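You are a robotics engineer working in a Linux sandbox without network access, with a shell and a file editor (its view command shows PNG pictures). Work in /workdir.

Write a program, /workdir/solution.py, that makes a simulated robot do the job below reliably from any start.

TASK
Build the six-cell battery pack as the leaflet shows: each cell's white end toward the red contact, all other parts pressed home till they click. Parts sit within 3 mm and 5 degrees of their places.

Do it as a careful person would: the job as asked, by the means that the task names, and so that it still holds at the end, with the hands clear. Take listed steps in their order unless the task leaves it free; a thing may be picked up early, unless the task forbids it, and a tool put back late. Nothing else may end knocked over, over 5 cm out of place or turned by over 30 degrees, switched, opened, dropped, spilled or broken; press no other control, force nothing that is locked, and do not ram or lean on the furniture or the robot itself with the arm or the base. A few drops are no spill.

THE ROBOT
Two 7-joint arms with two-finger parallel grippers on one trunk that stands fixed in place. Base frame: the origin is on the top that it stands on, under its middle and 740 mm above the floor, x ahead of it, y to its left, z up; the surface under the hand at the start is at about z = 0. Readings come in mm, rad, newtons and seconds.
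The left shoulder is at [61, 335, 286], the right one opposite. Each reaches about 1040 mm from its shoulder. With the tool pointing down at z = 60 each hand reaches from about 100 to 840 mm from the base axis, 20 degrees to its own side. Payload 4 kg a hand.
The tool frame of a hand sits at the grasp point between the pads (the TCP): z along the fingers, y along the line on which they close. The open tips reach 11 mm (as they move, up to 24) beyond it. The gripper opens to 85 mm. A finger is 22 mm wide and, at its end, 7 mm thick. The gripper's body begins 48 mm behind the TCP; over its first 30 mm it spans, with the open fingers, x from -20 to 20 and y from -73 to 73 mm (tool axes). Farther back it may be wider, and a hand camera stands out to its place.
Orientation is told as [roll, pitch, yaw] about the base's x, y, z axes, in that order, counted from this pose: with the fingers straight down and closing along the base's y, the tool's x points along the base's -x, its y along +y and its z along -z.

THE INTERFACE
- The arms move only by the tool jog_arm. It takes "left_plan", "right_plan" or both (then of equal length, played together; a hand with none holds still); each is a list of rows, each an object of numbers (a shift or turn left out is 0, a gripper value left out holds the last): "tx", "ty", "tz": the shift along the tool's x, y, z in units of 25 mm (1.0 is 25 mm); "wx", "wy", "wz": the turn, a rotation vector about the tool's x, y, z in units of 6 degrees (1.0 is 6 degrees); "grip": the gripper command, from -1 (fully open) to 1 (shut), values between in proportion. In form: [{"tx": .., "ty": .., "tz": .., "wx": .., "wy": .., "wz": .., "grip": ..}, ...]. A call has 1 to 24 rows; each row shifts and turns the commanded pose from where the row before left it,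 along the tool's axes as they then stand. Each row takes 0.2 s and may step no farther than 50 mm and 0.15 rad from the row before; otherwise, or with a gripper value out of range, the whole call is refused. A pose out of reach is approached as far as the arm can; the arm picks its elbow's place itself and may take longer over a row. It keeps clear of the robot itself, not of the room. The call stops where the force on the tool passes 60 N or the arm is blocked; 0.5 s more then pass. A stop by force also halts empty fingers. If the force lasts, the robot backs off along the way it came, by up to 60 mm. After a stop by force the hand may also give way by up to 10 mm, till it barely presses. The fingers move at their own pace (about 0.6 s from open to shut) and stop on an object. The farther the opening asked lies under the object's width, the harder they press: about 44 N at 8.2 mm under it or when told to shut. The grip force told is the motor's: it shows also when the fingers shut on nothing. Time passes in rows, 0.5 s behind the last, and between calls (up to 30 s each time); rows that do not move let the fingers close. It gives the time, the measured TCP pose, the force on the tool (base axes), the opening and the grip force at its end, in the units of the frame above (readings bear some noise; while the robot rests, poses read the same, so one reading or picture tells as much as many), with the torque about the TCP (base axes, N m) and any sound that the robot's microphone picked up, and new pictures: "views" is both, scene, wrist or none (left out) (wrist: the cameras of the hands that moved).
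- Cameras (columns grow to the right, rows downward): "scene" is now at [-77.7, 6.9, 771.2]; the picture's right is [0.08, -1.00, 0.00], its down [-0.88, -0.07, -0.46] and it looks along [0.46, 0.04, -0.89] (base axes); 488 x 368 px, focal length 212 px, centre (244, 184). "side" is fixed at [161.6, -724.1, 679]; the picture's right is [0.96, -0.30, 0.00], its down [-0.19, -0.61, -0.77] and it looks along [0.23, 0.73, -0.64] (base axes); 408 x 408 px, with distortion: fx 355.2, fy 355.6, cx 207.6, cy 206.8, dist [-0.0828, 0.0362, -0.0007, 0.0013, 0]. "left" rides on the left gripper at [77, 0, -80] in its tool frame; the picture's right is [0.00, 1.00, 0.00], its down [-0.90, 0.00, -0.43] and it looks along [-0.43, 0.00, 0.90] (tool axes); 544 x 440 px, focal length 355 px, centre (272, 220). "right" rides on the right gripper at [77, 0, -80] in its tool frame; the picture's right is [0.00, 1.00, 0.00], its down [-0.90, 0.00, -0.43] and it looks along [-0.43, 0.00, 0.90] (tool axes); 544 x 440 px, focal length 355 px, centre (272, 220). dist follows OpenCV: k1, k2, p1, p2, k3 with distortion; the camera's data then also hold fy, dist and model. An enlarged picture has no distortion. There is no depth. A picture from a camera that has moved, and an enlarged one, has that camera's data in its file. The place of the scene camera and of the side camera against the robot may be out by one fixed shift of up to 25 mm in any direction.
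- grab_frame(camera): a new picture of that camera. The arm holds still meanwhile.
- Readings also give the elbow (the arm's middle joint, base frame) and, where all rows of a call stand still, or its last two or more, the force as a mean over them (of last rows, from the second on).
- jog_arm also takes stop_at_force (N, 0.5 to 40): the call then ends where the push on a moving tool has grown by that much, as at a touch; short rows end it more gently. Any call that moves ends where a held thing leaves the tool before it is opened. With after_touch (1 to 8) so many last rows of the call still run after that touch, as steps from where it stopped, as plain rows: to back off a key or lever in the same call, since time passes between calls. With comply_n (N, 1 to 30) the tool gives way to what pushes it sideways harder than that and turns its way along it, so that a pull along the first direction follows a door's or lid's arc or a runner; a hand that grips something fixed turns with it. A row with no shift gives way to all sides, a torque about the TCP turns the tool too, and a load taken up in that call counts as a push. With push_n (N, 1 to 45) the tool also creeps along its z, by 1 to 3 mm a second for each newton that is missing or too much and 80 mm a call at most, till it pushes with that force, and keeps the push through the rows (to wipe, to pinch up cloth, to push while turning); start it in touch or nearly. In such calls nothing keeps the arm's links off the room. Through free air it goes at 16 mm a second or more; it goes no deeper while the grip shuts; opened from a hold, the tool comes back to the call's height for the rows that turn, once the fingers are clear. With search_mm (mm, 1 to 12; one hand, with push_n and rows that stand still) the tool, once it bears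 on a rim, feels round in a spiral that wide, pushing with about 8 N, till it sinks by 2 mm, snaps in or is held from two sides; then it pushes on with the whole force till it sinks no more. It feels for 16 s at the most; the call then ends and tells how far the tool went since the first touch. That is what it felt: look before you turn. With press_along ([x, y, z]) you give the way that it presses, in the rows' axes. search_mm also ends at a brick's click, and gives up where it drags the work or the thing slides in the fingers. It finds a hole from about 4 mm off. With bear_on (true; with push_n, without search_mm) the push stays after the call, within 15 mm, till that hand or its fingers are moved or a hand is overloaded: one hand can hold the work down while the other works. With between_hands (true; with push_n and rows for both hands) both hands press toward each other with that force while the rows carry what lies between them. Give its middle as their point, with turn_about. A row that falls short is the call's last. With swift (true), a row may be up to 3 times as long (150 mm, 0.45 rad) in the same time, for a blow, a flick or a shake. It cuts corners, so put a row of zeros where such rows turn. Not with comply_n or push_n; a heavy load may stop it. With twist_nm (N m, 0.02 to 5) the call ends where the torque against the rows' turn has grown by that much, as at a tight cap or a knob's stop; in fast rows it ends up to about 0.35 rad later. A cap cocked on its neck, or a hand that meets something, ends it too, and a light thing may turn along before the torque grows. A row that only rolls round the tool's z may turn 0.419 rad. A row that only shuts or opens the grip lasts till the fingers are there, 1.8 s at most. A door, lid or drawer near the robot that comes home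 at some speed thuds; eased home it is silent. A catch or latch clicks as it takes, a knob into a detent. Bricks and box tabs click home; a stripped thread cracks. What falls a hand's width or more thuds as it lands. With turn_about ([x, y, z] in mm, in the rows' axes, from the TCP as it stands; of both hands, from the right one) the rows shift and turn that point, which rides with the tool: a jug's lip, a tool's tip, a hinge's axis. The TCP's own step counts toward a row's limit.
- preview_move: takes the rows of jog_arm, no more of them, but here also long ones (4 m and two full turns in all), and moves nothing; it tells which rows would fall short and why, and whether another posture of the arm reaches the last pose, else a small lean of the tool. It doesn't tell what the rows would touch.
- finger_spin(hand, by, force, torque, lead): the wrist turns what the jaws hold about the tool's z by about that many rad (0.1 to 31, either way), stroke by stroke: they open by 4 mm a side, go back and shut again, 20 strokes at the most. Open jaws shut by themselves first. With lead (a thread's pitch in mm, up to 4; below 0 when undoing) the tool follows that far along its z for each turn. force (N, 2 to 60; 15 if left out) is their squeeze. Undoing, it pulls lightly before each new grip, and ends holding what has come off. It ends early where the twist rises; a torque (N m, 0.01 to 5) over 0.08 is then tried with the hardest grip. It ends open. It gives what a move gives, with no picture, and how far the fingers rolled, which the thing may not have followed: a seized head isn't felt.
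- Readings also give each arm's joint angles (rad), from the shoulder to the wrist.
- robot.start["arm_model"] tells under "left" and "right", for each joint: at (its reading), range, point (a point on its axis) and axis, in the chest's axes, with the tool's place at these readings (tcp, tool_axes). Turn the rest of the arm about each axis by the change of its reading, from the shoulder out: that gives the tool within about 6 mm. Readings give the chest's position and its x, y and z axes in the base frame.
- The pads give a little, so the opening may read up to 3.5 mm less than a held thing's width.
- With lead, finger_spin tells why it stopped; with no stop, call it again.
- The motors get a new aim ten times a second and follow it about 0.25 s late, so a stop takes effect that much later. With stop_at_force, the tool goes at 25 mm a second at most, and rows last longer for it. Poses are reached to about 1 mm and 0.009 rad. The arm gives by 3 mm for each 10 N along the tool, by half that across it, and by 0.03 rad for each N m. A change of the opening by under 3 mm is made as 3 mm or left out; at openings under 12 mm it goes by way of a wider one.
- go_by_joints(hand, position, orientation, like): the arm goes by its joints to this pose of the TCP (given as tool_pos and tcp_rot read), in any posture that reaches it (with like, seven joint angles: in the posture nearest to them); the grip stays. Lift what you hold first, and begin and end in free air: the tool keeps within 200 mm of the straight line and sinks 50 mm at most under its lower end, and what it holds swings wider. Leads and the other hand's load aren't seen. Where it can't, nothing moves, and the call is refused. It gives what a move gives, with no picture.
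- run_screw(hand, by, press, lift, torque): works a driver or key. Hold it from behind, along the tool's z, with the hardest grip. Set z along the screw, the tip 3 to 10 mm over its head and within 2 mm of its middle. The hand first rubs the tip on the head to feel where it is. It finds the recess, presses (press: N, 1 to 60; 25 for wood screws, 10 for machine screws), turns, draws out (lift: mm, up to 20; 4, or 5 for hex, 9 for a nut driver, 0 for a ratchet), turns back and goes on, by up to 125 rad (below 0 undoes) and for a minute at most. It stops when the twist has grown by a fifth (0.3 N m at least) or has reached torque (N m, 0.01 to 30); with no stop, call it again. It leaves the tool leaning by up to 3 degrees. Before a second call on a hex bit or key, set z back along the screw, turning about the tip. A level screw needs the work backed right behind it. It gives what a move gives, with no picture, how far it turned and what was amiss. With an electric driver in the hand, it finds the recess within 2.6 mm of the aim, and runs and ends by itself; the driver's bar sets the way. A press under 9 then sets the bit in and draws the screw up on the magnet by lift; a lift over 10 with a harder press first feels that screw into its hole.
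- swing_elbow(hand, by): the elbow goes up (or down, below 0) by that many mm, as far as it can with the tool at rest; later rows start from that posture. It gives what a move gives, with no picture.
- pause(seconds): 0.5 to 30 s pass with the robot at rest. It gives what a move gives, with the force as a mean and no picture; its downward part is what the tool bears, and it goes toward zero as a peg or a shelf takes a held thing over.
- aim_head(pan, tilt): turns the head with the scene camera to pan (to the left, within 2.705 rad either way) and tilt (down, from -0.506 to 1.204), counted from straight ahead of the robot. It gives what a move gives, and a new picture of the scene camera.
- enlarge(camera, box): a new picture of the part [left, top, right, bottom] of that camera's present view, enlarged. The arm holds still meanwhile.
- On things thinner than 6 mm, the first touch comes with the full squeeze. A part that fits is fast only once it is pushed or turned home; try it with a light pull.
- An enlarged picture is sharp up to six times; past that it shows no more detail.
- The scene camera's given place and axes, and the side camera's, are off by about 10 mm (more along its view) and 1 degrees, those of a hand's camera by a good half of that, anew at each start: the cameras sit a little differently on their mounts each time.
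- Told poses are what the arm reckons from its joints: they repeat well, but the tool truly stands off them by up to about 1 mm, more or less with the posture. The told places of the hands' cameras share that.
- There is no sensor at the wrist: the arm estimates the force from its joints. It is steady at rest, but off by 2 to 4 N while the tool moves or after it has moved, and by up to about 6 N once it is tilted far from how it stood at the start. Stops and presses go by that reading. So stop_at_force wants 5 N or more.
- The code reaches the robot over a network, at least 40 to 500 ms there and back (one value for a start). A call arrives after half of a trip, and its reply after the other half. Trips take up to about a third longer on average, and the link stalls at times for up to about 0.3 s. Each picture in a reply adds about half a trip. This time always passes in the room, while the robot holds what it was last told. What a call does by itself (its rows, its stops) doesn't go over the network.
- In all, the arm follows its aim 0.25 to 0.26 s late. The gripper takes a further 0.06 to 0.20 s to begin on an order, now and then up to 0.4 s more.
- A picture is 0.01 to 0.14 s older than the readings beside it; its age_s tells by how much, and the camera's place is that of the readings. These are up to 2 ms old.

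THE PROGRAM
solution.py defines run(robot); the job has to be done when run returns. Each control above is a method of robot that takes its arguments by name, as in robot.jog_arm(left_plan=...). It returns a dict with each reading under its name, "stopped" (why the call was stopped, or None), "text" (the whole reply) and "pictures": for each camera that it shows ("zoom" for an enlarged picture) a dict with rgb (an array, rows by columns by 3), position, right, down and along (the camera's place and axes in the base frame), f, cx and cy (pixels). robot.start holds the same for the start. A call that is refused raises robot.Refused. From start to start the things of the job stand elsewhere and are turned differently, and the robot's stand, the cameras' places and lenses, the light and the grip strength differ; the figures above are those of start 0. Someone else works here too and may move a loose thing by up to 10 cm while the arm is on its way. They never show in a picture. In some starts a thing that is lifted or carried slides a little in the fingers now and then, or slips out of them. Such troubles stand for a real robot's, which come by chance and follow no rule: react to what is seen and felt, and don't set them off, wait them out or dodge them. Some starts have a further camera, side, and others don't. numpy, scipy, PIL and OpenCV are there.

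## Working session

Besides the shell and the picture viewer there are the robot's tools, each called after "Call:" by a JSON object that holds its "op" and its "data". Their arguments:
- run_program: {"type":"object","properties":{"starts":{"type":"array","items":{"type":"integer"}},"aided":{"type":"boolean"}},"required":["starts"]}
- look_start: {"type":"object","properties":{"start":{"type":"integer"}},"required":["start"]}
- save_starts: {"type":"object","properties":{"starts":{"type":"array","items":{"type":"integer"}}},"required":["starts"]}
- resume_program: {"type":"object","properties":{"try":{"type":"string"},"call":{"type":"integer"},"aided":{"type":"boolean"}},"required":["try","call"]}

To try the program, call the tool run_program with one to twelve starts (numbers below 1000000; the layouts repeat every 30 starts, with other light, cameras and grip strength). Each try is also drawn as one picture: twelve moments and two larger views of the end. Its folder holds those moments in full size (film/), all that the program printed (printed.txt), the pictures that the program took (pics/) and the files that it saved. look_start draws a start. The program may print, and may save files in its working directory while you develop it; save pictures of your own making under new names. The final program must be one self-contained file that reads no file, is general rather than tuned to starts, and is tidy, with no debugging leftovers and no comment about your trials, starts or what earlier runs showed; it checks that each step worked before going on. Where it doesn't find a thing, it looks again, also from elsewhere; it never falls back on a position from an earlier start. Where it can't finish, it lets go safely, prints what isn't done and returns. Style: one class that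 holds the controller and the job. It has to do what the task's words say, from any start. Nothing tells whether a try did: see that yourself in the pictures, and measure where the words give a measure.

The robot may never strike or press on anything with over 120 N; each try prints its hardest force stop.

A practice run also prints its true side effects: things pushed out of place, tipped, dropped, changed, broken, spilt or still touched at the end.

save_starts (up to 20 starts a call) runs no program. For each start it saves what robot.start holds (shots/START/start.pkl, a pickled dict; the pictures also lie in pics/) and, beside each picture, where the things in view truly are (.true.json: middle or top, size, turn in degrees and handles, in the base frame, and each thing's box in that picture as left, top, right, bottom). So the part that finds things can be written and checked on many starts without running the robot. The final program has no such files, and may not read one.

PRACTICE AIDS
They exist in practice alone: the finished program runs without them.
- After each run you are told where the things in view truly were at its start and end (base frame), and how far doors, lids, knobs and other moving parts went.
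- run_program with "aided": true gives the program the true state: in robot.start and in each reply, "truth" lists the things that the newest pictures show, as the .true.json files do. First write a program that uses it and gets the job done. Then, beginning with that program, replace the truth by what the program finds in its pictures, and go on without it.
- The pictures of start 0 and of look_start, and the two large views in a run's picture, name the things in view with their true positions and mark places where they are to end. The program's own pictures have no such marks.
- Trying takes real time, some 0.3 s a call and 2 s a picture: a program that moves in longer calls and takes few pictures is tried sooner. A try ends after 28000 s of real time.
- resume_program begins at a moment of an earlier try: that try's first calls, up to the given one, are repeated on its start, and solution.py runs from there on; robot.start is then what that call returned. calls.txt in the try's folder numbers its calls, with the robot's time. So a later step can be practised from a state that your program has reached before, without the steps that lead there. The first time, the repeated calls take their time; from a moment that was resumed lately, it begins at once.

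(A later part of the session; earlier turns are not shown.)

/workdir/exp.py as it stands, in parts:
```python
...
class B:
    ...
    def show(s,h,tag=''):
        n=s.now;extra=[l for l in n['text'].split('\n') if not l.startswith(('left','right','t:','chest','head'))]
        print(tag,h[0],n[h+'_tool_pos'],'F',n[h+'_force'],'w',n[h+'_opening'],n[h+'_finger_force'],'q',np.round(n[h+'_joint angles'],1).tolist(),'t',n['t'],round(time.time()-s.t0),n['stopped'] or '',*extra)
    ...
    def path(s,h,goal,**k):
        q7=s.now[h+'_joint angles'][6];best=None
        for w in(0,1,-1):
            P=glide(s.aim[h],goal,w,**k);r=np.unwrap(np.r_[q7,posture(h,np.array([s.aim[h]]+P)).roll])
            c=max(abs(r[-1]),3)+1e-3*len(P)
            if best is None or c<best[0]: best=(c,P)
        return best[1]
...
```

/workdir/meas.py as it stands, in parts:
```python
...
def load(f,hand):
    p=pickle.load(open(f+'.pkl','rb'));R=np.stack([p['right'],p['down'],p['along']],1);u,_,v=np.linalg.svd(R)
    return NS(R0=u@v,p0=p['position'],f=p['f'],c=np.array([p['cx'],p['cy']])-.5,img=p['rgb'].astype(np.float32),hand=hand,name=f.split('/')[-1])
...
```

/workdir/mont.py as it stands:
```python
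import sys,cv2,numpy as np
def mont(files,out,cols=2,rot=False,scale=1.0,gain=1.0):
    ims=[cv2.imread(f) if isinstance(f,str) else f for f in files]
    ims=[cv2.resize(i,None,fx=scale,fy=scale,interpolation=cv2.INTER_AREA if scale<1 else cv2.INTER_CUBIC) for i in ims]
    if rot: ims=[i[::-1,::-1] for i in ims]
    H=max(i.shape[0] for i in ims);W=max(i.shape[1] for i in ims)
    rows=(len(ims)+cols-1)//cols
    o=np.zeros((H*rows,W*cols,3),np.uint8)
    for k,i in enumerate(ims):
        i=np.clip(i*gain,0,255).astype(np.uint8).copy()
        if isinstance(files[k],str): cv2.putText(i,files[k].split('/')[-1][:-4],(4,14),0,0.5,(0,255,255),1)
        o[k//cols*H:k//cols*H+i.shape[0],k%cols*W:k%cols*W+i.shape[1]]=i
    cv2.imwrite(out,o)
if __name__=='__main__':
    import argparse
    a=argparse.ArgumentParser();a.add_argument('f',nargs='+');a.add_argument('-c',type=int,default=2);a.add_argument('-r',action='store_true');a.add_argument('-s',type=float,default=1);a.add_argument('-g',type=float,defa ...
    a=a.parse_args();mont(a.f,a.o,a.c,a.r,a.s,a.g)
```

```bash
cd /workdir; cat src/b_things.py src/c_see.py
```

```text
# --------------------------------------------------------------------------
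# The things of the job, each in its own frame
# --------------------------------------------------------------------------

def tray_shape():
    """Tray in its wooden jig: x toward the red end, z from the bench."""
    def wall(outer, inner, ends, foot, top):
        rim = inner + np.sign(outer - inner)
        return np.array([(u, v, z) for v in ends for u, z in
                         ((outer, foot), (outer, top), (rim, top), (inner, top - 1), (inner, foot))], float)
    ribs = [block(xs, pm(1.5, 6.3), (13, 21), top=1) for xs in ((20, 32.8), (39.2, 52), (92, 104.8))]
    quarter = ribs + [block((111.1, 113.6), (13, 24), (13, 21), top=1),
                      block((116.5, 140), (30.5, 40.5), (10, 17)), block((140.5, 150.5), (6.5, 40.5), (10, 17)),
                      wall(12.3, 9.9, pm(3.45, 119.5), 13, 19)[:, [1, 0, 2]]]
    end = [wall(140, 137, pm(27), 10, 22), lathe([(5.5, 13), (5.5, 32.2)], 24) + 131 * X,
           wall(125.3, 122.95, pm(12.3), 13, 19), wall(113.7, 116.05, pm(12.3), 13, 19)]
    body = [block(pm(155), pm(46), (0, 10)), block(pm(139), pm(29), (10, 13))]
    sides = mirrored([wall(30, 27, pm(140), 10, 22)[:, [1, 0, 2]]], Y)
    holes = mirrored([lathe([(2.8, 32.2), (2.8, 32.26)], 24) + 131 * X], X)
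    return shape(body + sides + mirrored(end, X) + mirrored(quarter, X, Y), 2.5, holes)


TRAY = tray_shape()
BRIDGE = shape([block(pm(2.7), pm(26.2), (-9.5, -4.5), bottom=0.8)]
               + mirrored([block(pm(2.7), (1.6, 26.2), (-4.5, 9.5), top=0.8)], Y), 1.2,
               mirrored([block(pm(2.76), (12.4, 22.4), (-5.5, 4.5))], Y))
FUSE = shape([block(pm(3), pm(9.5), pm(9.5), 0.8, 0.8)], 0.8)
PIN = shape([lathe([(6.5, 0), (6.5, 7.2), (5.7, 8)]), lathe([(1.5, -12), (2.5, -11), (2.5, 0)], 24)], 0.7)
BOARD = shape([block(pm(1.1), pm(110), (0, 13)), block(pm(4), pm(14), (8, 25))], 2.0)
CELL = shape([lathe([(8.3, -32.5), (9.1, -31.7), (9.1, 31.7), (8.3, 32.5)])[:, [2, 0, 1]]], 1.5)
LID = shape([block(pm(140), pm(30), (0, 13))], 2.5,
            [block(pm(length, x), pm(width), (13, 13.06)) for x, length, width in
             ((-68, 42, 17), (68, 42, 11), (0, 14.9, 4.9), (-131, 2.9, 2.9), (131, 2.9, 2.9))])


def tip_reach(opening):
    """How far the finger tips stand beyond the TCP: they ride on 57.5 mm links."""
    return np.sqrt(57.5 ** 2 - (opening / 2 - 5.7) ** 2) - 33.0


def pads_shape(opening):
    tip = tip_reach(opening)
    outline = [(side * (6 + 5 * np.cos(a)), tip - 5 + 5 * np.sin(a))
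               for side in (1, -1) for a in np.linspace(0, np.pi / 2, 7)] + [(11, tip - 37.5), (-11, tip - 37.5)]
    layers = [np.array([(x, opening / 2 + y, z) for x, z in outline for y in ys]) for ys in ((-0.3, 1.15), (1.16, 6.1))]
    return shape(mirrored(layers[:1], Y), 1.0, mirrored(layers[1:], Y))


# --------------------------------------------------------------------------
# Seeing: pictures, and shapes fitted to their edges
# --------------------------------------------------------------------------

MOUNT = frame(np.array([[0, 1, 0], [-0.9028, 0, -0.4301], [-0.4301, 0, 0.9028]]).T, (77.0, 0, -80.5))


def make_view(picture, correction=np.eye(4)):
    u, _, v = np.linalg.svd(np.column_stack([picture[k] for k in ("right", "down", "along")]))
    return Record(pose=frame(u @ v, picture["position"]) @ correction, f=picture["f"], rgb=picture["rgb"],
                  centre=np.array([picture["cx"], picture["cy"]]) - 0.5, size=np.array(picture["rgb"].shape[1::-1]),
                  screens=[], cache={})


def project(view, points):
    local = apply(inv(view.pose), points)
    return local[..., :2] / np.maximum(local[..., 2:], 1.0) * view.f + view.centre


def on_level(view, pixels, height):
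    """Where the rays through these pixels meet a level plane."""
    flat = (np.asarray(pixels) - view.centre) / view.f
    rays = np.concatenate([flat, np.ones_like(flat[..., :1])], axis=-1) @ view.pose[:3, :3].T
    return view.pose[:3, 3] + rays * (height - view.pose[2, 3]) / np.minimum(rays[..., 2:], -1e-3)


def in_picture(view, pixels, margin=3):
    return np.all((pixels >= margin) & (pixels <= view.size - 1 - margin), axis=-1)


def sample(image, pixels):
    pixels = np.asarray(pixels, np.float32)
    return cv2.remap(image, pixels[..., 0], pixels[..., 1], cv2.INTER_LINEAR, borderMode=cv2.BORDER_REPLICATE)


def smoothed(view, blur):
    """The picture on a scale on which the grain is alike in light and dark."""
    blur = round(2 ** (round(2 * np.log2(blur)) / 2), 2)
    if blur not in view.cache:
        view.cache[blur] = cv2.GaussianBlur(16 * np.sqrt(view.rgb.astype(np.float32) + 8), (0, 0), blur)
    return view.cache[blur]


def visible_edges(thing, pose, view, screens=()):
    """Indices of the edge samples of a thing that a view should show."""
    eye = view.pose[:3, 3]
    to_eye = apply(inv(pose), eye) - thing.at
    first, second = (np.sum(n * to_eye, axis=1) > 0 for n in (thing.first, thing.second))
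    sharp = np.sum(thing.first * thing.second, axis=1) < 0.9
    points = apply(pose, thing.at)
    index = np.flatnonzero(((first != second) | (first & sharp)) & in_picture(view, project(view, points)))
    for screen in ((thing, pose), *screens, *view.screens):
        index = index[~screened(*screen, points[index], eye)]
    return index


def edge_normals(view, points, along):
    pixels = project(view, points)
    tangent = unit(project(view, points + 0.1 * along) - pixels)
    return pixels, np.stack([tangent[..., 1], -tangent[..., 0]], axis=-1)


def find_edges(view, pixels, normals, reach):
    """Offset along each normal to the likeliest picture edge within reach (pixels), and its contrast."""
    step = max(0.5, reach / 12)
    offsets = np.arange(-np.ceil(reach / step) - 2, np.ceil(reach / step) + 2.5) * step
    image = smoothed(view, max(0.7, step))
    line = pixels[:, None] + offsets[:, None] * normals[:, None]
    side = 1.5 * max(1.0, step) * normals[:, None, ::-1] * (1, -1)
    profile = sum(sample(image, line + k * side) for k in (-1, 0, 1)) / 3
    slope = np.linalg.norm(profile[:, 2:] - profile[:, :-2], axis=2) * max(1.0, 0.5 / step + 0.5) / 2
    middle = slope[:, 1:-1]
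    peaks = (middle >= slope[:, 2:]) & (middle > slope[:, :-2]) & (middle > 1.5)
    merit = peaks * np.sqrt(middle) * np.exp(-0.5 * (offsets[2:-2] / (0.6 * reach)) ** 2)
    best, rows = merit.argmax(axis=1), np.arange(len(pixels))
    a, b, c = (slope[rows, best + k] for k in range(3))
    offset = offsets[2:-2][best] + step * np.clip(0.5 * (a - c) / np.minimum(a - 2 * b + c, -1e-6), -1, 1)
    return offset, b * peaks[rows, best]


def fit(thing, pose, views, reaches, slack=(10, 10, 10, 0.5, 0.5, 0.5), screens=(), basis=np.eye(3)):
    """Move a shape onto the edges in the views, searching as far as `reaches` says (mm) in turn.

    `slack` is how far the pose is expected to be out: along and about the axes of `basis`.
    Gives the pose and the share of the shape's edges that the pictures bear out."""
    things = thing if isinstance(thing, list) else [thing] * len(views)
    total, borne, seen = np.zeros(6), 0.0, 0
    stiffness = np.diag(1 / np.square(np.array(slack, float)))
    pivot = things[0].corners.mean(axis=0)
    for number, reach in enumerate(reaches):
        middle = apply(pose, pivot)
        if number % 2 == 0:
            indices = [visible_edges(t, pose, v, screens) for t, v in zip(things, views)]
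        rows, borne, seen = [], 0.0, 0
        for one, view, index in zip(things, views, indices):
            if len(index) < 3:
                continue
            points = apply(pose, one.at[index])
            pixels, normals = edge_normals(view, points, one.along[index] @ pose[:3, :3].T)
            scale = view.f / apply(inv(view.pose), points)[:, 2]
            wide = max(reach * np.median(scale), 1.5)
            offset, contrast = find_edges(view, pixels, normals, wide)
            across = np.column_stack([normals, -np.sum(normals * (pixels - view.centre), axis=1) / view.f])
            across = across @ view.pose[:3, :3].T * scale[:, None]
            jacobian = np.hstack([across @ basis, np.cross(points - middle, across) @ basis])
            trust = np.minimum(contrast / 5, 1)
            rows.append(np.column_stack([jacobian, offset, trust, np.full(len(index), wide)]))
            borne += np.sum(np.minimum(contrast / 3, 1) * (np.abs(offset) < np.maximum(0.25 * scale, 0.9)))
            seen += len(index)
        if not rows:
            return pose, 0.0
        rows = np.vstack(rows)
        jacobian, offset, trust, wide = rows[:, :6], rows[:, 6], rows[:, 7], rows[:, 8]
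        change = np.zeros(6)
        for tight in (0.6, 0.4, 0.3):
            weight = trust / (1 + ((offset - jacobian @ change) / (tight * wide)) ** 2) / np.maximum(wide, 2) ** 2
            weighted = jacobian * weight[:, None]
            change = np.linalg.solve(weighted.T @ jacobian + stiffness, weighted.T @ offset - stiffness @ total)
        total += change
        pose = shift(basis @ change[:3]) @ turn(basis @ change[3:], middle) @ pose
    return pose, borne / max(seen, 1)


def edge_maps(view, blur):
    """Contrast across each of eight directions, levelled so that faint edges count too."""
    key = ("edges", blur)
    if key not in view.cache:
        image = smoothed(view, blur)
        gx, gy = (cv2.Sobel(image, cv2.CV_32F, *order) * (blur / 8) for order in ((1, 0), (0, 1)))
        xx, yy, xy = (np.sum(a * b, axis=2) for a, b in ((gx, gx), (gy, gy), (gx, gy)))
        strength, angle = np.sqrt(xx + yy), 0.5 * np.arctan2(2 * xy, xx - yy)
        level = strength / (strength + 4)
        view.cache[key] = np.stack([level * np.cos(angle - k * np.pi / 8) ** 8 for k in range(8)])
    return view.cache[key]


def edge_score(view, points, along, blur):
    """Mean contrast under each of a stack of edge sample sets."""
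    pixels, normals = edge_normals(view, points, along)
    sector = np.round(np.arctan2(normals[..., 1], normals[..., 0]) * 8 / np.pi).astype(int) % 8
    spot = np.clip(pixels.round().astype(int), 0, view.size - 1)
    return np.mean(edge_maps(view, blur)[sector, spot[..., 1], spot[..., 0]] * in_picture(view, pixels), axis=-1)


def grid(*ranges):
    return np.array(list(itertools.product(*ranges)), float)


def find_pads(view, pads):
    """Rough pose of the finger pads in a view whose frame is the tool's."""
    index = visible_edges(pads, np.eye(4), view)[::4]
    offsets = grid(*[np.arange(-n, n + 1, step) for n, step in ((14, 1.4), (14, 1.4), (30, 3))]) @ MOUNT[:3, :3].T
    scores = edge_score(view, pads.at[index] + offsets[:, None], pads.along[index], 2.0)
    fits = [fit(pads, shift(offsets[k]), [view], (1.2, 0.8, 0.5, 0.4), (5, 5, 5, 0.01, 0.01, 0.01))
            for k in np.argsort(-scores)[:5]]
    return max(fits, key=lambda found: found[1])
```

```bash
cd /workdir; cat src/d_arm.py dev.py exp.py solution.py
```

```text
# --------------------------------------------------------------------------
# The arms: a plain model with the elbow up, and paths as rows for jog_arm
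# --------------------------------------------------------------------------

SHOULDER = {"left": np.array([60.0, 330.0, 286.0]), "right": np.array([60.0, -330.0, 286.0])}
UPPER_ARM, FOREARM, WRIST_TO_TCP = 420.8, 314.4, 309.5


def posture(hand, poses):
    """Span from shoulder to wrist, bend and roll of the wrist, and the places of elbow and wrist."""
    wrist = poses[..., :3, 3] - WRIST_TO_TCP * poses[..., :3, 2]
    line = wrist - SHOULDER[hand]
    span = np.linalg.norm(line, axis=-1)
    out = unit(line * (1, 1, 0))
    rise = np.arcsin(line[..., 2] / span) + np.arccos(
        np.clip((UPPER_ARM ** 2 + span ** 2 - FOREARM ** 2) / (2 * UPPER_ARM * span), -1, 1))
    elbow = SHOULDER[hand] + UPPER_ARM * (np.cos(rise)[..., None] * out + np.sin(rise)[..., None] * Z)
    local = np.einsum("...ij,...i->...j", poses[..., :3, :3], unit(wrist - elbow))
    roll = np.arctan2(-local[..., 1], local[..., 0]) * (1 if hand == "left" else -1)
    return Record(span=span, bend=np.arccos(np.clip(local[..., 2], -1, 1)), roll=roll, elbow=elbow, wrist=wrist)


def glide(start, goal, windings=0, stride=45.0, sweep=0.14):
    """Poses along a straight line, the tool leaning over the short way and rolling about its own z."""
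    lean = swing(start[:3, 2], goal[:3, 2])
    rest = inv(turn(lean) @ start) @ goal
    roll = np.arctan2(rest[1, 0], rest[0, 0]) + 2 * np.pi * windings
    way = goal[:3, 3] - start[:3, 3]
    count = int(np.ceil(max(np.linalg.norm(way) / stride, np.hypot(np.linalg.norm(lean), roll) / sweep, 1)))
    return [frame((turn(lean * s) @ start @ turn(Z * roll * s))[:3, :3], start[:3, 3] + s * way)
            for s in np.arange(1, count + 1) / count]


def as_rows(start, poses):
    rows = []
    for a, b in zip([start, *poses], poses):
        step = inv(a) @ b
        values = np.r_[step[:3, 3] / 25, np.degrees(rotvec(step)) / 6]
        rows.append(dict(zip(("tx", "ty", "tz", "wx", "wy", "wz"), map(float, values))))
    return rows


def grip_value(opening):
    return float(np.clip(1 - opening / 42.6, -1, 1))
import os;os.environ.setdefault('OPENBLAS_NUM_THREADS','1')
import glob,pickle,json,sys,time
exec(''.join(open(f).read() for f in sorted(glob.glob('/workdir/src/[a-y]_*.py'))))
from mont import mont
np.set_printoptions(precision=2,suppress=True,linewidth=170)
def overlay(view,things,gain=1.4,label='',screens=()):
    im=np.clip(view.rgb[...,::-1]*float(gain),0,255).astype(np.uint8).copy()
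    for k,(t,p) in enumerate(things):
        for q in project(view,apply(p,t.at[visible_edges(t,p,view,screens)])).round().astype(int): im[q[1]:q[1]+1,q[0]:q[0]+2]=(255,0,255)
    cv2.putText(im,str(label),(4,14),0,.5,(0,255,255),1)
    return im
def six(p): return np.r_[p[:3,3],rotvec(p)*1000]
import sys;sys.path.insert(0,'/workdir')
from dev import *
class B:
    def __init__(s,robot):
        s.robot=robot;s.now=robot.start;s.aim={h:s.pose(h) for h in HANDS};s.cor={};s.t0=time.time()
    def pose(s,h): return frame(Rotation.from_euler('xyz',s.now[h+'_tcp_rot']).as_matrix()@np.diag([-1.,1,-1]),s.now[h+'_tool_pos'])
    def show(s,h,tag=''):
        n=s.now;extra=[l for l in n['text'].split('\n') if not l.startswith(('left','right','t:','chest','head'))]
        print(tag,h[0],n[h+'_tool_pos'],'F',n[h+'_force'],'w',n[h+'_opening'],n[h+'_finger_force'],'q',np.round(n[h+'_joint angles'],1).tolist(),'t',n['t'],round(time.time()-s.t0),n['stopped'] or '',*extra)
    def jog(s,h,poses,grip=None,**k):
        rows=as_rows(s.aim[h],poses)
        if grip is not None: rows[0]['grip']=grip_value(grip)
        for i in range(0,len(rows),24):
            s.now=s.robot.jog_arm(**{h+'_plan':rows[i:i+24]},**k)
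            if s.now['stopped']: break
        s.aim[h]=poses[-1];d,a=apart(s.aim[h],s.pose(h))
        if s.now['stopped'] or k or d>2.5 or a>1.2:
            if not k: s.show(h,f'OFF {d:.1f} {a:.1f}')
            s.aim[h]=s.pose(h)
    def path(s,h,goal,**k):
        q7=s.now[h+'_joint angles'][6];best=None
        for w in(0,1,-1):
            P=glide(s.aim[h],goal,w,**k);r=np.unwrap(np.r_[q7,posture(h,np.array([s.aim[h]]+P)).roll])
            c=max(abs(r[-1]),3)+1e-3*len(P)
            if best is None or c<best[0]: best=(c,P)
        return best[1]
    def go(s,h,goal,grip=None,stride=45,**k): s.jog(h,s.path(h,goal,stride=stride),grip,**k)
    def grip(s,h,w):
        s.now=s.robot.jog_arm(**{h+'_plan':[dict(grip=grip_value(w))]});s.show(h,f'grip{w}')
    def snap(s,h,pts=None,name=None,pad=8):
        if pts is None: r=s.robot.grab_frame(camera=h)
        else:
            v=Record(pose=s.pose(h)@MOUNT@s.cor.get(h,np.eye(4)),f=354.8,centre=np.array([271.5,219.5]));u=project(v,pts);c=(u.max(0)+u.min(0))/2
            w=min(272,max(46,(np.ptp(u,axis=0)/2*(1,544/440)).max()+pad));w=np.array([w,w*440/544]);c=np.clip(c,w,np.array([544,440])-w)
            r=s.robot.enlarge(camera=h,box=[int(round(x)) for x in(*(c-w),*(c+w))])
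        p=list(r['pictures'].values())[0];v=make_view(p,s.cor.get(h,np.eye(4)));v.tool=make_view(p).pose@inv(MOUNT);v.opening=s.now[h+'_opening']
        if name: cv2.imwrite(name+'.png',p['rgb'][...,::-1]);pickle.dump(dict(p,opening=v.opening,hand=h),open(name+'.pkl','wb'))
        return v
    def calib(s,h,pic=None):
        v=make_view(pic or s.robot.grab_frame(camera=h)['pictures'][h]);v.pose=MOUNT.copy();p,sc=find_pads(v,pads_shape(s.now[h+'_opening']));s.cor[h]=inv(MOUNT)@inv(p)@MOUNT;print('calib',h,six(s.cor[h]),sc)
    def see(s,h,thing,pose,name,reaches=(3,2,1.2,.8,.5,.4),slack=(5,5,5,.1,.1,.1),fingers=False):
        v=s.snap(h,apply(pose,thing.corners),name)
        sc=[(pads_shape(v.opening),v.tool)] if fingers else []
        p,q=fit(thing,pose,[v],reaches,slack,sc);cv2.imwrite(name+'_o.png',overlay(v,[(thing,p)],screens=sc))
        print(name,'moved',p[:3,3]-pose[:3,3],np.degrees(rotvec(p@inv(pose))),round(q,2));return p,v
TR0=shift(420.2,15.5,0)@spin(Z,-90)
def flat(x,y,z,yaw): return shift(x,y,z)@spin(Z,yaw)@spin(Y,90)
def at_tip(point,closing,approach,w): return tool(point,closing,approach)@shift(0,0,-tip_reach(w))
import sys;sys.path.insert(0,'/workdir')
from exp import *
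def run(robot):
    b=B(robot)
    for h in HANDS: b.calib(h,robot.start['pictures'][h])
    b.go('left',downward((420,250,250),0));b.show('left')
    P=flat(582,-256,2.7,129)
    g=at_tip(P[:3,3]*(1,1,0)+(0,0,1),P[:3,1],-Z,52)
    print(posture('right',g).roll,posture('right',g@spin(Z,180)).roll)
    g=min((g,g@spin(Z,180)),key=lambda g:abs(posture('right',g).roll))
    b.go('right',g@shift(0,0,-40),grip=64);b.show('right')
    P,v=b.see('right',BRIDGE,P,'a',slack=(5,5,.2,.01,.01,.1))
    g=at_tip(P[:3,3]*(1,1,0)+(0,0,1),P[:3,1]*np.sign(P[:3,1]@g[:3,1]),-Z,52)
    b.go('right',g,stride=10,stop_at_force=8);b.show('right','down')
    b.grip('right',40)
    held=inv(b.pose('right'))@P
    b.go('right',b.aim['right']@shift(0,0,-130));b.show('right')
    P,v=b.see('right',BRIDGE,b.pose('right')@held,'b',fingers=True);held=inv(v.tool)@P
    print('held',held)
    # hand-over
    a=np.array([0,1,-1])/2**.5;bb=np.array([0,-1,-1])/2**.5
    up=np.sign(held[0,2])
    A=tool((0,0,0),np.cross(a,-bb*up),a);A=shift(np.array([330,-30,130])-(A@held)[:3,3])@A
    print('roll',posture('right',A))
    b.go('right',A);b.show('right','HO')
    P=b.pose('right')@held
    gB=min((P@at_tip((0,0,9.5-9),X*s,-Z,5) for s in(1,-1)),key=lambda g:abs(posture('left',g).roll))
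    print(posture('left',gB))
    b.go('left',gB@shift(0,0,-120),grip=18);b.go('left',gB@shift(0,0,-30));b.show('left')
    b.snap('left',None,'c0');b.snap('right',None,'c1')
    P2,v=b.see('left',BRIDGE,P,'c',slack=(2,2,2,.01,.01,.01),fingers=True)
    gB=P2@inv(P)@gB
    print(robot.preview_move(left_plan=as_rows(b.aim['left'],[gB]))['text'])
    b.go('left',gB,stride=8,stop_at_force=8);b.show('left','in')
    b.snap('right',None,'d1');b.snap('left',None,'d0')
    b.grip('left',0);b.show('right')
    b.grip('right',66);held=inv(b.pose('left'))@P2
    b.go('right',b.aim['right']@shift(0,0,-70));b.snap('right',None,'e1')
    P,v=b.see('left',BRIDGE,b.pose('left')@held,'e',fingers=True,slack=(1,1,1,.03,.03,.03));held=inv(v.tool)@P;print(held)
    b.snap('scene',None,'sc');b.snap('side',None,'sd')
    b.go('right',downward((400,-380,200),90))
    seat=TR0@shift(108,0,22.5)
    T=min((seat@spin(Z,a)@inv(held) for a in(0,180)),key=lambda g:abs(posture('left',g).roll))
    b.go('left',shift(0,0,120)@T);b.go('left',shift(0,0,25)@T);b.show('left')
    v=b.snap('left',apply(seat,[(-35,-35,-10),(35,35,-10),(0,0,40),(-35,35,-10),(35,-35,-10)]),'f')
    sc=[(pads_shape(v.opening),v.tool),(BRIDGE,v.tool@held)]
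    TR,q=fit(TRAY,TR0,[v],(2,1.2,.8,.5,.4),(2,2,2,.002,.002,.005),sc);print('tray',six(inv(TR0)@TR),q);cv2.imwrite('f_o.png',overlay(v,[(TRAY,TR)],screens=sc))
    T=TR@inv(TR0)@T
    b.go('left',shift(0,0,12)@T);b.show('left');print(T[:3,3])
    b.go('left',shift(0,0,-3)@T,stride=2,stop_at_force=8);b.show('left','touch')
    b.snap('left',apply(seat,BRIDGE.corners),'g')
    for f in (8,15,25,35,45):
        b.jog('left',[b.aim['left']]*6,push_n=f);b.show('left',f'push{f}')
    b.grip('left',14)
    b.go('left',shift(0,0,40)@T)
    b.see('left',BRIDGE,TR@inv(TR0)@seat,'h')
```

```bash
cd /workdir; ls runs runs/008_start0; cat runs/008_start0/calls.txt | head -40; cd runs/008_start0; python /workdir/mont.py -c 3 b_o.png c0.png c1.png d0.png d1.png e_o.png; ls /workdir/v/a.png v/a.png
```

```text
runs:
003_start0
004_start0
005_start0
006_start0
007_start0
008_start0

runs/008_start0:
a.pkl
a.png
a_o.png
b.pkl
b.png
b_o.png
c.pkl
c.png
c0.pkl
c0.png
c1.pkl
c1.png
c_o.png
calls.txt
d0.pkl
d0.png
d1.pkl
d1.png
e.pkl
e.png
e1.pkl
e1.png
e_o.png
film
film.png
pics
printed.txt
solution.py
1 3.3 s jog_arm
2 7.6 s jog_arm
3 8.1 s enlarge
4 10.8 s jog_arm
5 12.2 s jog_arm
6 13.8 s jog_arm
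7 14.2 s enlarge
8 17.2 s jog_arm
9 23.8 s jog_arm
10 25.3 s jog_arm
11 25.8 s grab_frame
12 26.4 s grab_frame
13 27.1 s enlarge
14 27.8 s preview_move
15 30.1 s jog_arm
16 30.5 s grab_frame
17 31.2 s grab_frame
18 32.9 s jog_arm
19 34.3 s jog_arm
20 35.7 s jog_arm
21 36.1 s grab_frame
22 36.7 s enlarge
23 37.4 s grab_frame
/workdir/v/a.pngls: cannot access 'v/a.png': No such file or directory
```

View /workdir/v/a.png

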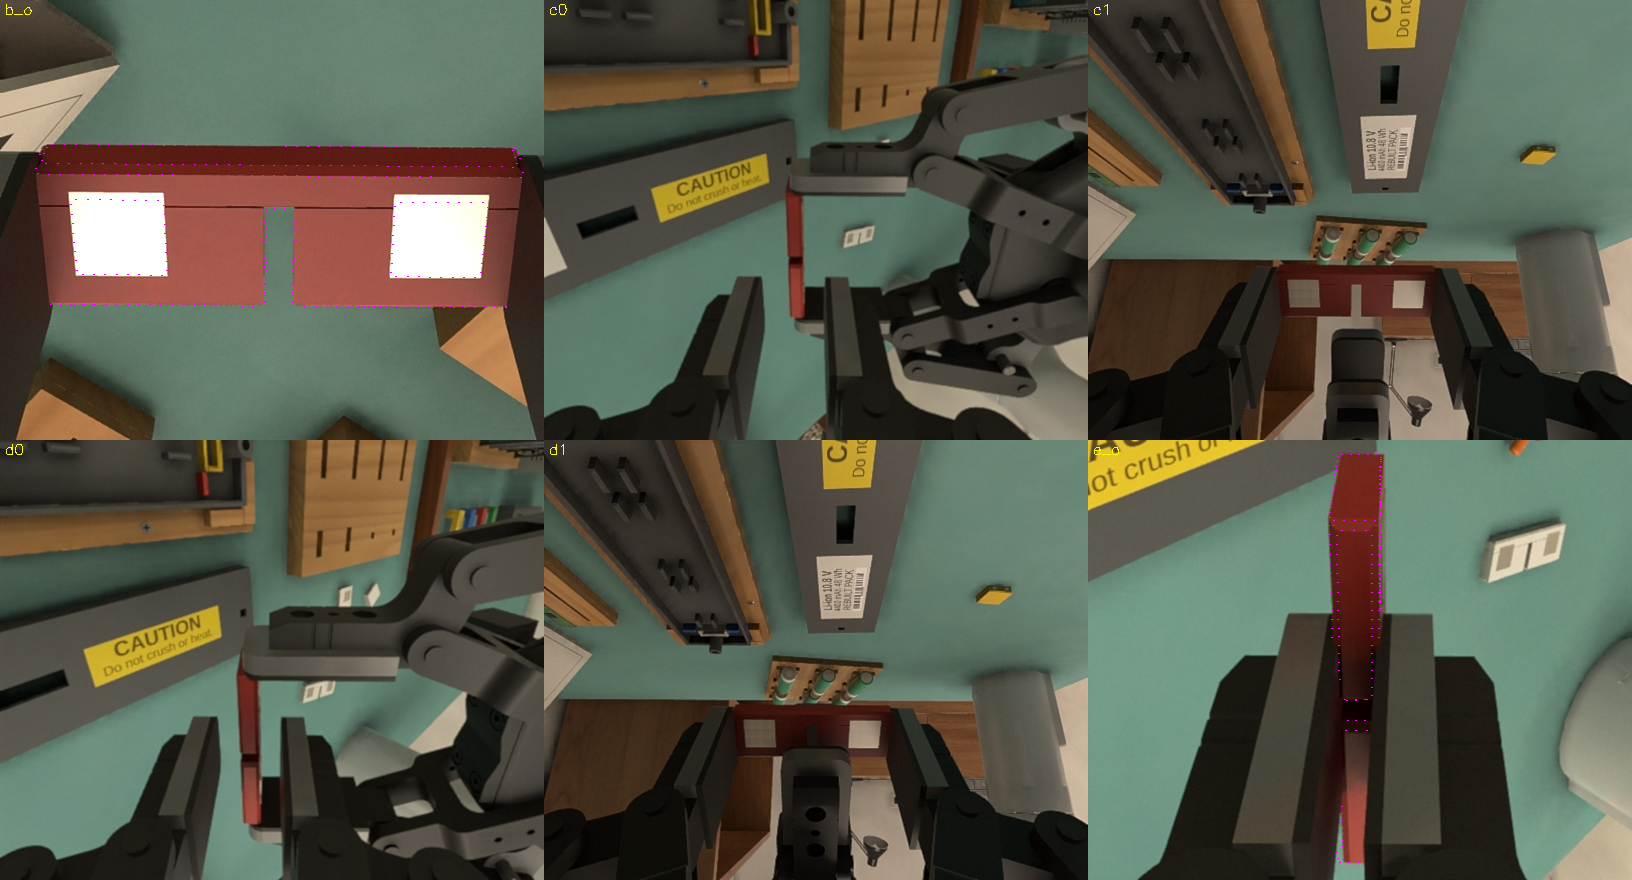

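```bash
cd /workdir; sed -i "/b.snap('scene',None,'sc')/d" solution.py
```

```text
(no output)
```

Call:
{"op": "run_program", "data": {"starts": [0]}}

```text
start 0: the program ran to its end; ended at 65 s after 37 calls; force stops 0; side effects: none; picture: runs/009_start0/film.png
truly, at the start (base frame, mm): lithium cell middle [288.0, 392.0, 17.0], turned -100.0 degrees; lithium cell middle [336.0, 383.0, 17.0], turned 80.0 degrees; lithium cell middle [383.0, 375.0, 17.0], turned -100.0 degrees; lithium cell middle [272.0, 301.0, 17.0], turned 80.0 degrees; lithium cell middle [319.0, 293.0, 17.0], turned 80.0 degrees; lithium cell middle [366.0, 284.0, 17.0], turned -100.0 degrees; blue contact bridge middle [566.0, -324.0, 3.0], turned -169.0 degrees; red contact bridge middle [582.0, -256.0, 3.0], turned 129.0 degrees; white contact bridge middle [210.0, -235.0, 3.0], turned 169.0 degrees; white contact bridge middle [286.0, -267.0, 3.0], turned 91.0 degrees; protection board middle [556.0, 43.0, 4.0], turned -90.0 degrees; yellow fuse middle [190.0, 93.0, 3.0], turned -97.0 degrees; white thermal switch middle [294.0, -321.0, 3.0], turned -170.0 degrees; battery lid middle [314.0, 4.0, 7.0], turned -87.0 degrees; locking pin middle [513.0, -196.0, 7.0], turned 152.0 degrees; locking pin middle [270.0, -225.0, 7.0], turned 125.0 degrees
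truly, at the end (base frame, mm): lithium cell middle [288.0, 392.0, 17.0], turned -100.0 degrees; lithium cell middle [336.0, 383.0, 17.0], turned 80.0 degrees; lithium cell middle [383.0, 375.0, 17.0], turned -100.0 degrees; lithium cell middle [272.0, 301.0, 17.0], turned 80.0 degrees; lithium cell middle [319.0, 293.0, 17.0], turned 80.0 degrees; lithium cell middle [366.0, 284.0, 17.0], turned -100.0 degrees; blue contact bridge middle [566.0, -324.0, 3.0], turned -169.0 degrees; red contact bridge middle [421.0, -94.0, 23.0], turned -90.0 degrees; white contact bridge middle [210.0, -235.0, 3.0], turned 169.0 degrees; white contact bridge middle [286.0, -267.0, 3.0], turned 91.0 degrees; protection board middle [556.0, 43.0, 4.0], turned -90.0 degrees; yellow fuse middle [190.0, 93.0, 3.0], turned -97.0 degrees; white thermal switch middle [294.0, -321.0, 3.0], turned -170.0 degrees; battery lid middle [314.0, 4.0, 7.0], turned -87.0 degrees; locking pin middle [513.0, -196.0, 7.0], turned 152.0 degrees; locking pin middle [270.0, -225.0, 7.0], turned 125.0 degrees
loat64(0.758348930505341), roll=np.float64(-0.42208649077650934), elbow=array([ 241.42, -285.1 ,  663.02]), wrist=array([ 330.  , -263.18,  362.15]))
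HO r [330.4, -43.5, 143.4] F [-0.5, -1.0, -0.5] w 52.6 43.8 q [-0.2, 0.5, -0.5, 2.4, -1.5, 0.5, -0.5] t 17.6 10 
namespace(span=np.float64(307.12926067234065), bend=np.float64(0.7048809523762921), roll=np.float64(1.0734027897539922), elbow=array([233.24, 251.9 , 661.45]), wrist=array([330.41, 208.1 , 365.67]))
 l [330.1, 9.3, 167.9] F [-1.6, -0.1, 0.7] w 18.0 0.0 q [0.0, 0.4, -0.4, 2.3, -1.4, 0.6, 0.9] t 25.6 15 
c moved [-0.17 -1.1  -1.02] [0.12 0.07 0.02] 0.89
every row is in reach
in l [330.7, -12.8, 146.1] F [-1.5, -0.2, 1.3] w 18.0 0.1 q [0.1, 0.5, -0.4, 2.3, -1.6, 0.5, 1.1] t 30.3 20 
grip0 l [330.8, -12.5, 146.2] F [-0.8, 0.4, 1.2] w 5.0 41.6 q [0.1, 0.5, -0.4, 2.3, -1.6, 0.5, 1.1] t 33.2 23 
 r [331.1, -43.0, 143.1] F [-1.3, -1.7, -1.0] w 52.6 43.9 q [-0.2, 0.5, -0.5, 2.4, -1.4, 0.5, -0.5] t 33.2 23 
grip66 r [331.1, -43.0, 143.1] F [-0.8, -1.1, -0.2] w 66.2 0.0 q [-0.2, 0.5, -0.5, 2.4, -1.5, 0.5, -0.5] t 34.9 24 
e moved [-0.07  0.41 -0.27] [ 2.25 -0.04 -0.03] 0.76
[[ 0.   -1.   -0.   -0.55]
 [-1.   -0.    0.04 -0.42]
 [-0.04  0.   -1.   25.12]
 [ 0.    0.    0.    1.  ]]
 l [420.8, -91.2, 72.9] F [-1.4, 0.4, 0.1] w 5.0 42.1 q [1.0, 0.8, 0.4, 1.5, -0.4, 0.9, -0.6] t 44.8 33 
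tray [-0.14  0.06 -0.13  0.97 -0.23 -4.32] 0.7906718
 l [420.8, -91.5, 60.4] F [0.2, -0.1, -0.4] w 5.0 42.0 q [1.0, 0.8, 0.3, 1.5, -0.4, 0.9, -0.6] t 46.6 34 
[420.34 -91.73  47.51]
touch l [420.5, -91.9, 47.7] F [-1.6, 1.9, 6.4] w 5.0 42.0 q [1.0, 0.9, 0.3, 1.5, -0.4, 0.8, -0.6] t 49.1 36 
push8 l [420.5, -91.8, 47.6] F [-1.8, 1.5, 7.7] w 5.0 41.5 q [1.0, 0.8, 0.3, 1.5, -0.4, 0.8, -0.6] t 51.9 39 
push15 l [420.1, -91.8, 46.6] F [-3.7, 3.8, 15.3] w 5.0 42.2 q [1.0, 0.9, 0.3, 1.5, -0.4, 0.8, -0.6] t 54.0 41  heard: snap
push25 l [420.1, -92.1, 46.6] F [-5.8, 6.3, 23.9] w 5.8 42.4 q [1.0, 0.9, 0.3, 1.5, -0.4, 0.8, -0.6] t 56.1 43 
push35 l [420.1, -92.4, 46.4] F [-8.5, 9.6, 34.4] w 5.8 41.8 q [1.0, 0.9, 0.3, 1.5, -0.4, 0.8, -0.6] t 58.3 45 
push45 l [420.2, -92.5, 46.4] F [-11.3, 12.6, 44.8] w 5.8 42.2 q [1.0, 0.9, 0.3, 1.5, -0.4, 0.8, -0.6] t 60.4 47 
grip14 l [420.4, -91.5, 46.3] F [-0.4, 2.6, -0.1] w 13.7 0.0 q [1.0, 0.9, 0.3, 1.5, -0.4, 0.8, -0.6] t 62.7 49 
OFF 24.5 0.2 l [420.1, -91.4, 63.0] F [-0.2, 0.6, -0.6] w 14.0 0.1 q [1.0, 0.8, 0.3, 1.5, -0.4, 0.9, -0.6] t 63.9 50 
h moved [ 1.94 -0.88  1.79] [-1.01 -1.56  0.11] 0.92
```

```bash
cd /workdir/runs/009_start0; python /workdir/mont.py -c 3 f_o.png g.png h_o.png; tail -12 calls.txt; python -c "
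import pickle
for n in 'fgh':
    p=pickle.load(open(n+'.pkl','rb'));print({k:v for k,v in p.items() if k!='rgb'})
"; cat /workdir/shots/0/pics/000_scene.true.json | head -c 1500
```

```text
26 45.2 s enlarge
27 46.6 s jog_arm
28 49.1 s jog_arm
29 49.5 s enlarge
30 51.9 s jog_arm
31 54.0 s jog_arm
32 56.1 s jog_arm
33 58.3 s jog_arm
34 60.4 s jog_arm
35 62.7 s jog_arm
36 63.9 s jog_arm
37 64.2 s enlarge
{'position': array([497.8, -87.7, 154. ]), 'right': array([ 3.000e-04, -9.993e-01,  3.990e-02]), 'down': array([-0.9035,  0.0168,  0.4283]), 'along': array([-0.4286, -0.0362, -0.9027]), 'f': 817.4, 'cx': 322.7, 'cy': 161.3, 'age_s': 0.045, 'opening': 5.0, 'hand': 'left'}
{'position': array([497.4, -88.3, 128.4]), 'right': array([ 5.000e-04, -9.992e-01,  4.050e-02]), 'down': array([-0.9032,  0.017 ,  0.4288]), 'along': array([-0.4292, -0.0367, -0.9025]), 'f': 828.4, 'cx': 331.5, 'cy': 41.4, 'age_s': 0.042, 'opening': 5.0, 'hand': 'left'}
{'position': array([497.4, -87.9, 143.7]), 'right': array([-0.0064, -0.9991,  0.0439]), 'down': array([-0.9026,  0.0246,  0.4298]), 'along': array([-0.4305, -0.0368, -0.9018]), 'f': 923.5, 'cx': 333.2, 'cy': 93.8, 'age_s': 0.03, 'opening': 14.0, 'hand': 'left'}
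{"time_s": 0.0, "things": [{"name": "lithium cell", "centre": [288.0, 392.0, 17.0], "size": [65.0, 18.0, 18.0], "yaw": -100.0, "tilt": 10, "foot_top_z": [6.0, 28.0], "box": [145, 178, 162, 186]}, {"name": "lithium cell", "centre": [336.0, 383.0, 17.0], "size": [65.0, 18.0, 18.0], "yaw": 80.0, "tilt": 10, "foot_top_z": [6.0, 28.0], "box": [151, 168, 168, 176]}, {"name": "lithium cell", "centre": [383.0, 375.0, 17.0], "size": [65.0, 18.0, 18.0], "yaw": -100.0, "tilt": 10, "foot_top_z": [6.0, 28.0], "box": [156, 159, 172, 167]}, {"name": "lithium cell", "centre": [272.0, 301.0, 17.0], "size": [65.0, 18.0, 18.0], "yaw": 80.0, "tilt": 10, "foot_top_z": [6.0, 28.0], "box": [166, 183, 184, 192]}, {"name": "lithium cell", "centre": [319.0, 293.0, 17.0], "size": [65.0, 18.0, 18.0], "yaw": 80.0, "tilt": 10, "foot_top_z": [6.0, 28.0], "box": [172, 173, 188, 181]}, {"name": "lithium cell", "centre": [366.0, 284.0, 17.0], "size": [65.0, 18.0, 18.0], "yaw": -100.0, "tilt": 10, "foot_top_z": [6.0, 28.0], "box": [176, 164, 193, 172]}, {"name": "blue contact bridge", "centre": [566.0, -324.0, 3.0], "size": [5.0, 52.0, 19.0], "yaw": -169.0, "tilt": 90, "foot_top_z": [0.0, 5.0], "box": [321, 140, 334, 145]}, {"name": "red contact bridge", "centre": [582.0, -256.0, 3.0], "size": [5.0, 52.0, 19.0], "yaw": 129.0, "tilt": 90, "foot_top_z": [0.0, 5.0], "box": [307, 134, 318, 144]}, {"name": "white contact bridge", "centre": [210.0, -235.0, 3.0], "size": [5.0, 52.0, 19.0], "yaw": 169.0, "tilt": 90, "
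```

View /workdir/v/a.png

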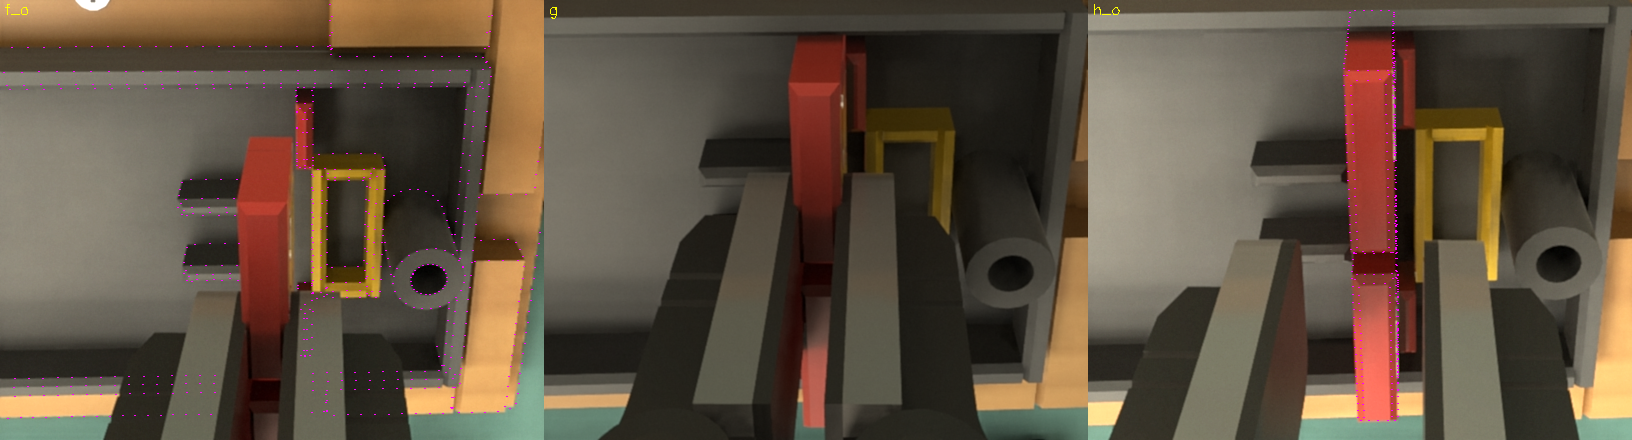

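```bash
cd /workdir; cat > solution.py <<'E'
import sys;sys.path.insert(0,'/workdir')
from exp import *
def run(robot):
    b=B(robot);b.show('left','start')
    print(robot.start['text'])
    for i in range(3):
        b.now=robot.jog_arm(left_plan=[dict(tz=0)]);b.show('left','still')
    b.now=robot.jog_arm(left_plan=[dict(tz=-41/25)]);b.show('left','up41')
    print(b.now['text'],b.now.keys())
    b.now=robot.jog_arm(left_plan=[dict(tz=0)]*3);b.show('left','still')
    b.now=robot.jog_arm(left_plan=[dict(tz=-41/25)]);b.show('left','up41')
E
```

```text
(no output)
```

Call:
{"op": "resume_program", "data": {"try": "009_start0", "call": 35}}

```text
start 0: the program ran to its end; ended at 70 s after 6 calls; force stops 0; side effects: none; picture: runs/010_start0/film.png
truly, at the start (base frame, mm): lithium cell middle [288.0, 392.0, 17.0], turned -100.0 degrees; lithium cell middle [336.0, 383.0, 17.0], turned 80.0 degrees; lithium cell middle [383.0, 375.0, 17.0], turned -100.0 degrees; lithium cell middle [272.0, 301.0, 17.0], turned 80.0 degrees; lithium cell middle [319.0, 293.0, 17.0], turned 80.0 degrees; lithium cell middle [366.0, 284.0, 17.0], turned -100.0 degrees; blue contact bridge middle [566.0, -324.0, 3.0], turned -169.0 degrees; red contact bridge middle [582.0, -256.0, 3.0], turned 129.0 degrees; white contact bridge middle [210.0, -235.0, 3.0], turned 169.0 degrees; white contact bridge middle [286.0, -267.0, 3.0], turned 91.0 degrees; protection board middle [556.0, 43.0, 4.0], turned -90.0 degrees; yellow fuse middle [190.0, 93.0, 3.0], turned -97.0 degrees; white thermal switch middle [294.0, -321.0, 3.0], turned -170.0 degrees; battery lid middle [314.0, 4.0, 7.0], turned -87.0 degrees; locking pin middle [513.0, -196.0, 7.0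], turned 152.0 degrees; locking pin middle [270.0, -225.0, 7.0], turned 125.0 degrees
truly, at the end (base frame, mm): lithium cell middle [288.0, 392.0, 17.0], turned -100.0 degrees; lithium cell middle [336.0, 383.0, 17.0], turned 80.0 degrees; lithium cell middle [383.0, 375.0, 17.0], turned -100.0 degrees; lithium cell middle [272.0, 301.0, 17.0], turned 80.0 degrees; lithium cell middle [319.0, 293.0, 17.0], turned 80.0 degrees; lithium cell middle [366.0, 284.0, 17.0], turned -100.0 degrees; blue contact bridge middle [566.0, -324.0, 3.0], turned -169.0 degrees; red contact bridge middle [421.0, -94.0, 23.0], turned -90.0 degrees; white contact bridge middle [210.0, -235.0, 3.0], turned 169.0 degrees; white contact bridge middle [286.0, -267.0, 3.0], turned 91.0 degrees; protection board middle [556.0, 43.0, 4.0], turned -90.0 degrees; yellow fuse middle [190.0, 93.0, 3.0], turned -97.0 degrees; white thermal switch middle [294.0, -321.0, 3.0], turned -170.0 degrees; battery lid middle [314.0, 4.0, 7.0], turned -87.0 degrees; locking pin middle [513.0, -196.0, 7.0], turned 152.0 degrees; locking pin middle [270.0, -225.0, 7.0], turned 125.0 degrees
: 0.1
left_joint angles: [1.038, 0.855, 0.335, 1.475, -0.368, 0.85, -0.574]
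left_elbow: [226.9, 57.9, 559.9]
right_tool_pos: [400.2, -379.0, 200.6]
right_tcp_rot: [0.005, 0.0, 1.567]
right_force: [-2.5, 2.0, 1.0]
right_mean force: [-2.59, 1.94, 0.96]
right_ft_torque: [-0.13, -0.41, 0.05]
right_opening: 66.2
right_finger_force: 0.0
right_joint angles: [-0.068, 0.218, 0.094, 1.988, -0.024, 0.942, -1.4]
right_elbow: [151.2, -342.0, 696.8]
left joints allow a turn about the tool's z of: [4.538, -2.967]
chest position: [0.0, 0.1, 285.8]
chest axes: [[1.0, 0.0, 0.0], [0.0, 1.0, 0.0], [0.0, 0.0, 1.0]]
head pan, tilt: [0.084, 1.087]
still l [420.4, -91.4, 46.2] F [-0.4, 2.6, -0.1] w 13.7 0.1 q [1.0, 0.9, 0.3, 1.5, -0.4, 0.8, -0.6] t 63.8 1 
still l [420.4, -91.4, 46.2] F [-0.3, 2.6, -0.2] w 13.7 0.1 q [1.0, 0.9, 0.3, 1.5, -0.4, 0.8, -0.6] t 64.9 2 
still l [420.4, -91.4, 46.2] F [-0.4, 2.6, -0.2] w 13.7 0.0 q [1.0, 0.9, 0.3, 1.5, -0.4, 0.8, -0.6] t 66.0 2 
up41 l [420.2, -90.4, 62.7] F [-1.7, 1.9, -0.3] w 14.0 0.1 q [1.0, 0.8, 0.3, 1.5, -0.4, 0.9, -0.6] t 67.1 3 
t: 67.1
left_tool_pos: [420.2, -90.4, 62.7]
left_tcp_rot: [0.037, 0.002, -3.14]
left_force: [-1.7, 1.9, -0.3]
left_ft_torque: [-0.31, -0.36, -0.12]
left_opening: 14.0
left_finger_force: 0.1
left_joint angles: [1.042, 0.826, 0.34, 1.475, -0.358, 0.874, -0.579]
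left_elbow: [222.1, 65.1, 569.9]
right_tool_pos: [400.2, -379.0, 200.6]
right_tcp_rot: [0.005, 0.0, 1.567]
right_force: [-2.6, 2.0, 1.0]
right_ft_torque: [-0.12, -0.41, 0.04]
right_opening: 66.2
right_finger_force: 0.0
right_joint angles: [-0.068, 0.218, 0.094, 1.988, -0.024, 0.942, -1.4]
right_elbow: [151.2, -342.0, 696.8]
left joints allow a turn about the tool's z of: [4.538, -2.967]
chest position: [0.0, 0.1, 285.8]
chest axes: [[1.0, 0.0, 0.0], [0.0, 1.0, 0.0], [0.0, 0.0, 1.0]]
head pan, tilt: [0.084, 1.087] dict_keys(['stopped', 'text', 't', 'left_tool_pos', 'left_tcp_rot', 'left_force', 'left_ft_torque', 'left_opening', 'left_finger_force', 'left_joint angles', 'left_elbow', 'right_tool_pos', 'right_tcp_rot', 'right_force', 'right_ft_torque', 'right_opening', 'right_finger_force', 'right_joint angles', 'right_elbow', "left joints allow a turn about the tool's z of", 'chest position', 'chest axes', 'head pan, tilt', 'pictures'])
still l [420.2, -90.5, 62.8] F [-1.4, 1.5, -0.2] w 14.0 0.1 q [1.0, 0.8, 0.3, 1.5, -0.4, 0.9, -0.6] t 68.7 4 
up41 l [419.7, -89.2, 103.3] F [0.2, 0.8, -0.2] w 14.0 0.1 q [1.0, 0.8, 0.4, 1.4, -0.3, 1.0, -0.6] t 69.9 4
```

```bash
cd /workdir; cat mont.py | head -30; python mont.py -c 4 -g 1.3 $(for i in 0 3 6 9 13 16 18 19 22 24 27 29; do echo shots/$i/pics/000_scene.png; done)
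```

```text
import sys,cv2,numpy as np
def mont(files,out,cols=2,rot=False,scale=1.0,gain=1.0):
    ims=[cv2.imread(f) if isinstance(f,str) else f for f in files]
    ims=[cv2.resize(i,None,fx=scale,fy=scale,interpolation=cv2.INTER_AREA if scale<1 else cv2.INTER_CUBIC) for i in ims]
    if rot: ims=[i[::-1,::-1] for i in ims]
    H=max(i.shape[0] for i in ims);W=max(i.shape[1] for i in ims)
    rows=(len(ims)+cols-1)//cols
    o=np.zeros((H*rows,W*cols,3),np.uint8)
    for k,i in enumerate(ims):
        i=np.clip(i*gain,0,255).astype(np.uint8).copy()
        if isinstance(files[k],str): cv2.putText(i,files[k].split('/')[-1][:-4],(4,14),0,0.5,(0,255,255),1)
        o[k//cols*H:k//cols*H+i.shape[0],k%cols*W:k%cols*W+i.shape[1]]=i
    cv2.imwrite(out,o)
if __name__=='__main__':
    import argparse
    a=argparse.ArgumentParser();a.add_argument('f',nargs='+');a.add_argument('-c',type=int,default=2);a.add_argument('-r',action='store_true');a.add_argument('-s',type=float,default=1);a.add_argument('-g',type=float,default=1);a.add_argument('-o',default='/workdir/v/a.png')
    a=a.parse_args();mont(a.f,a.o,a.c,a.r,a.s,a.g)
```

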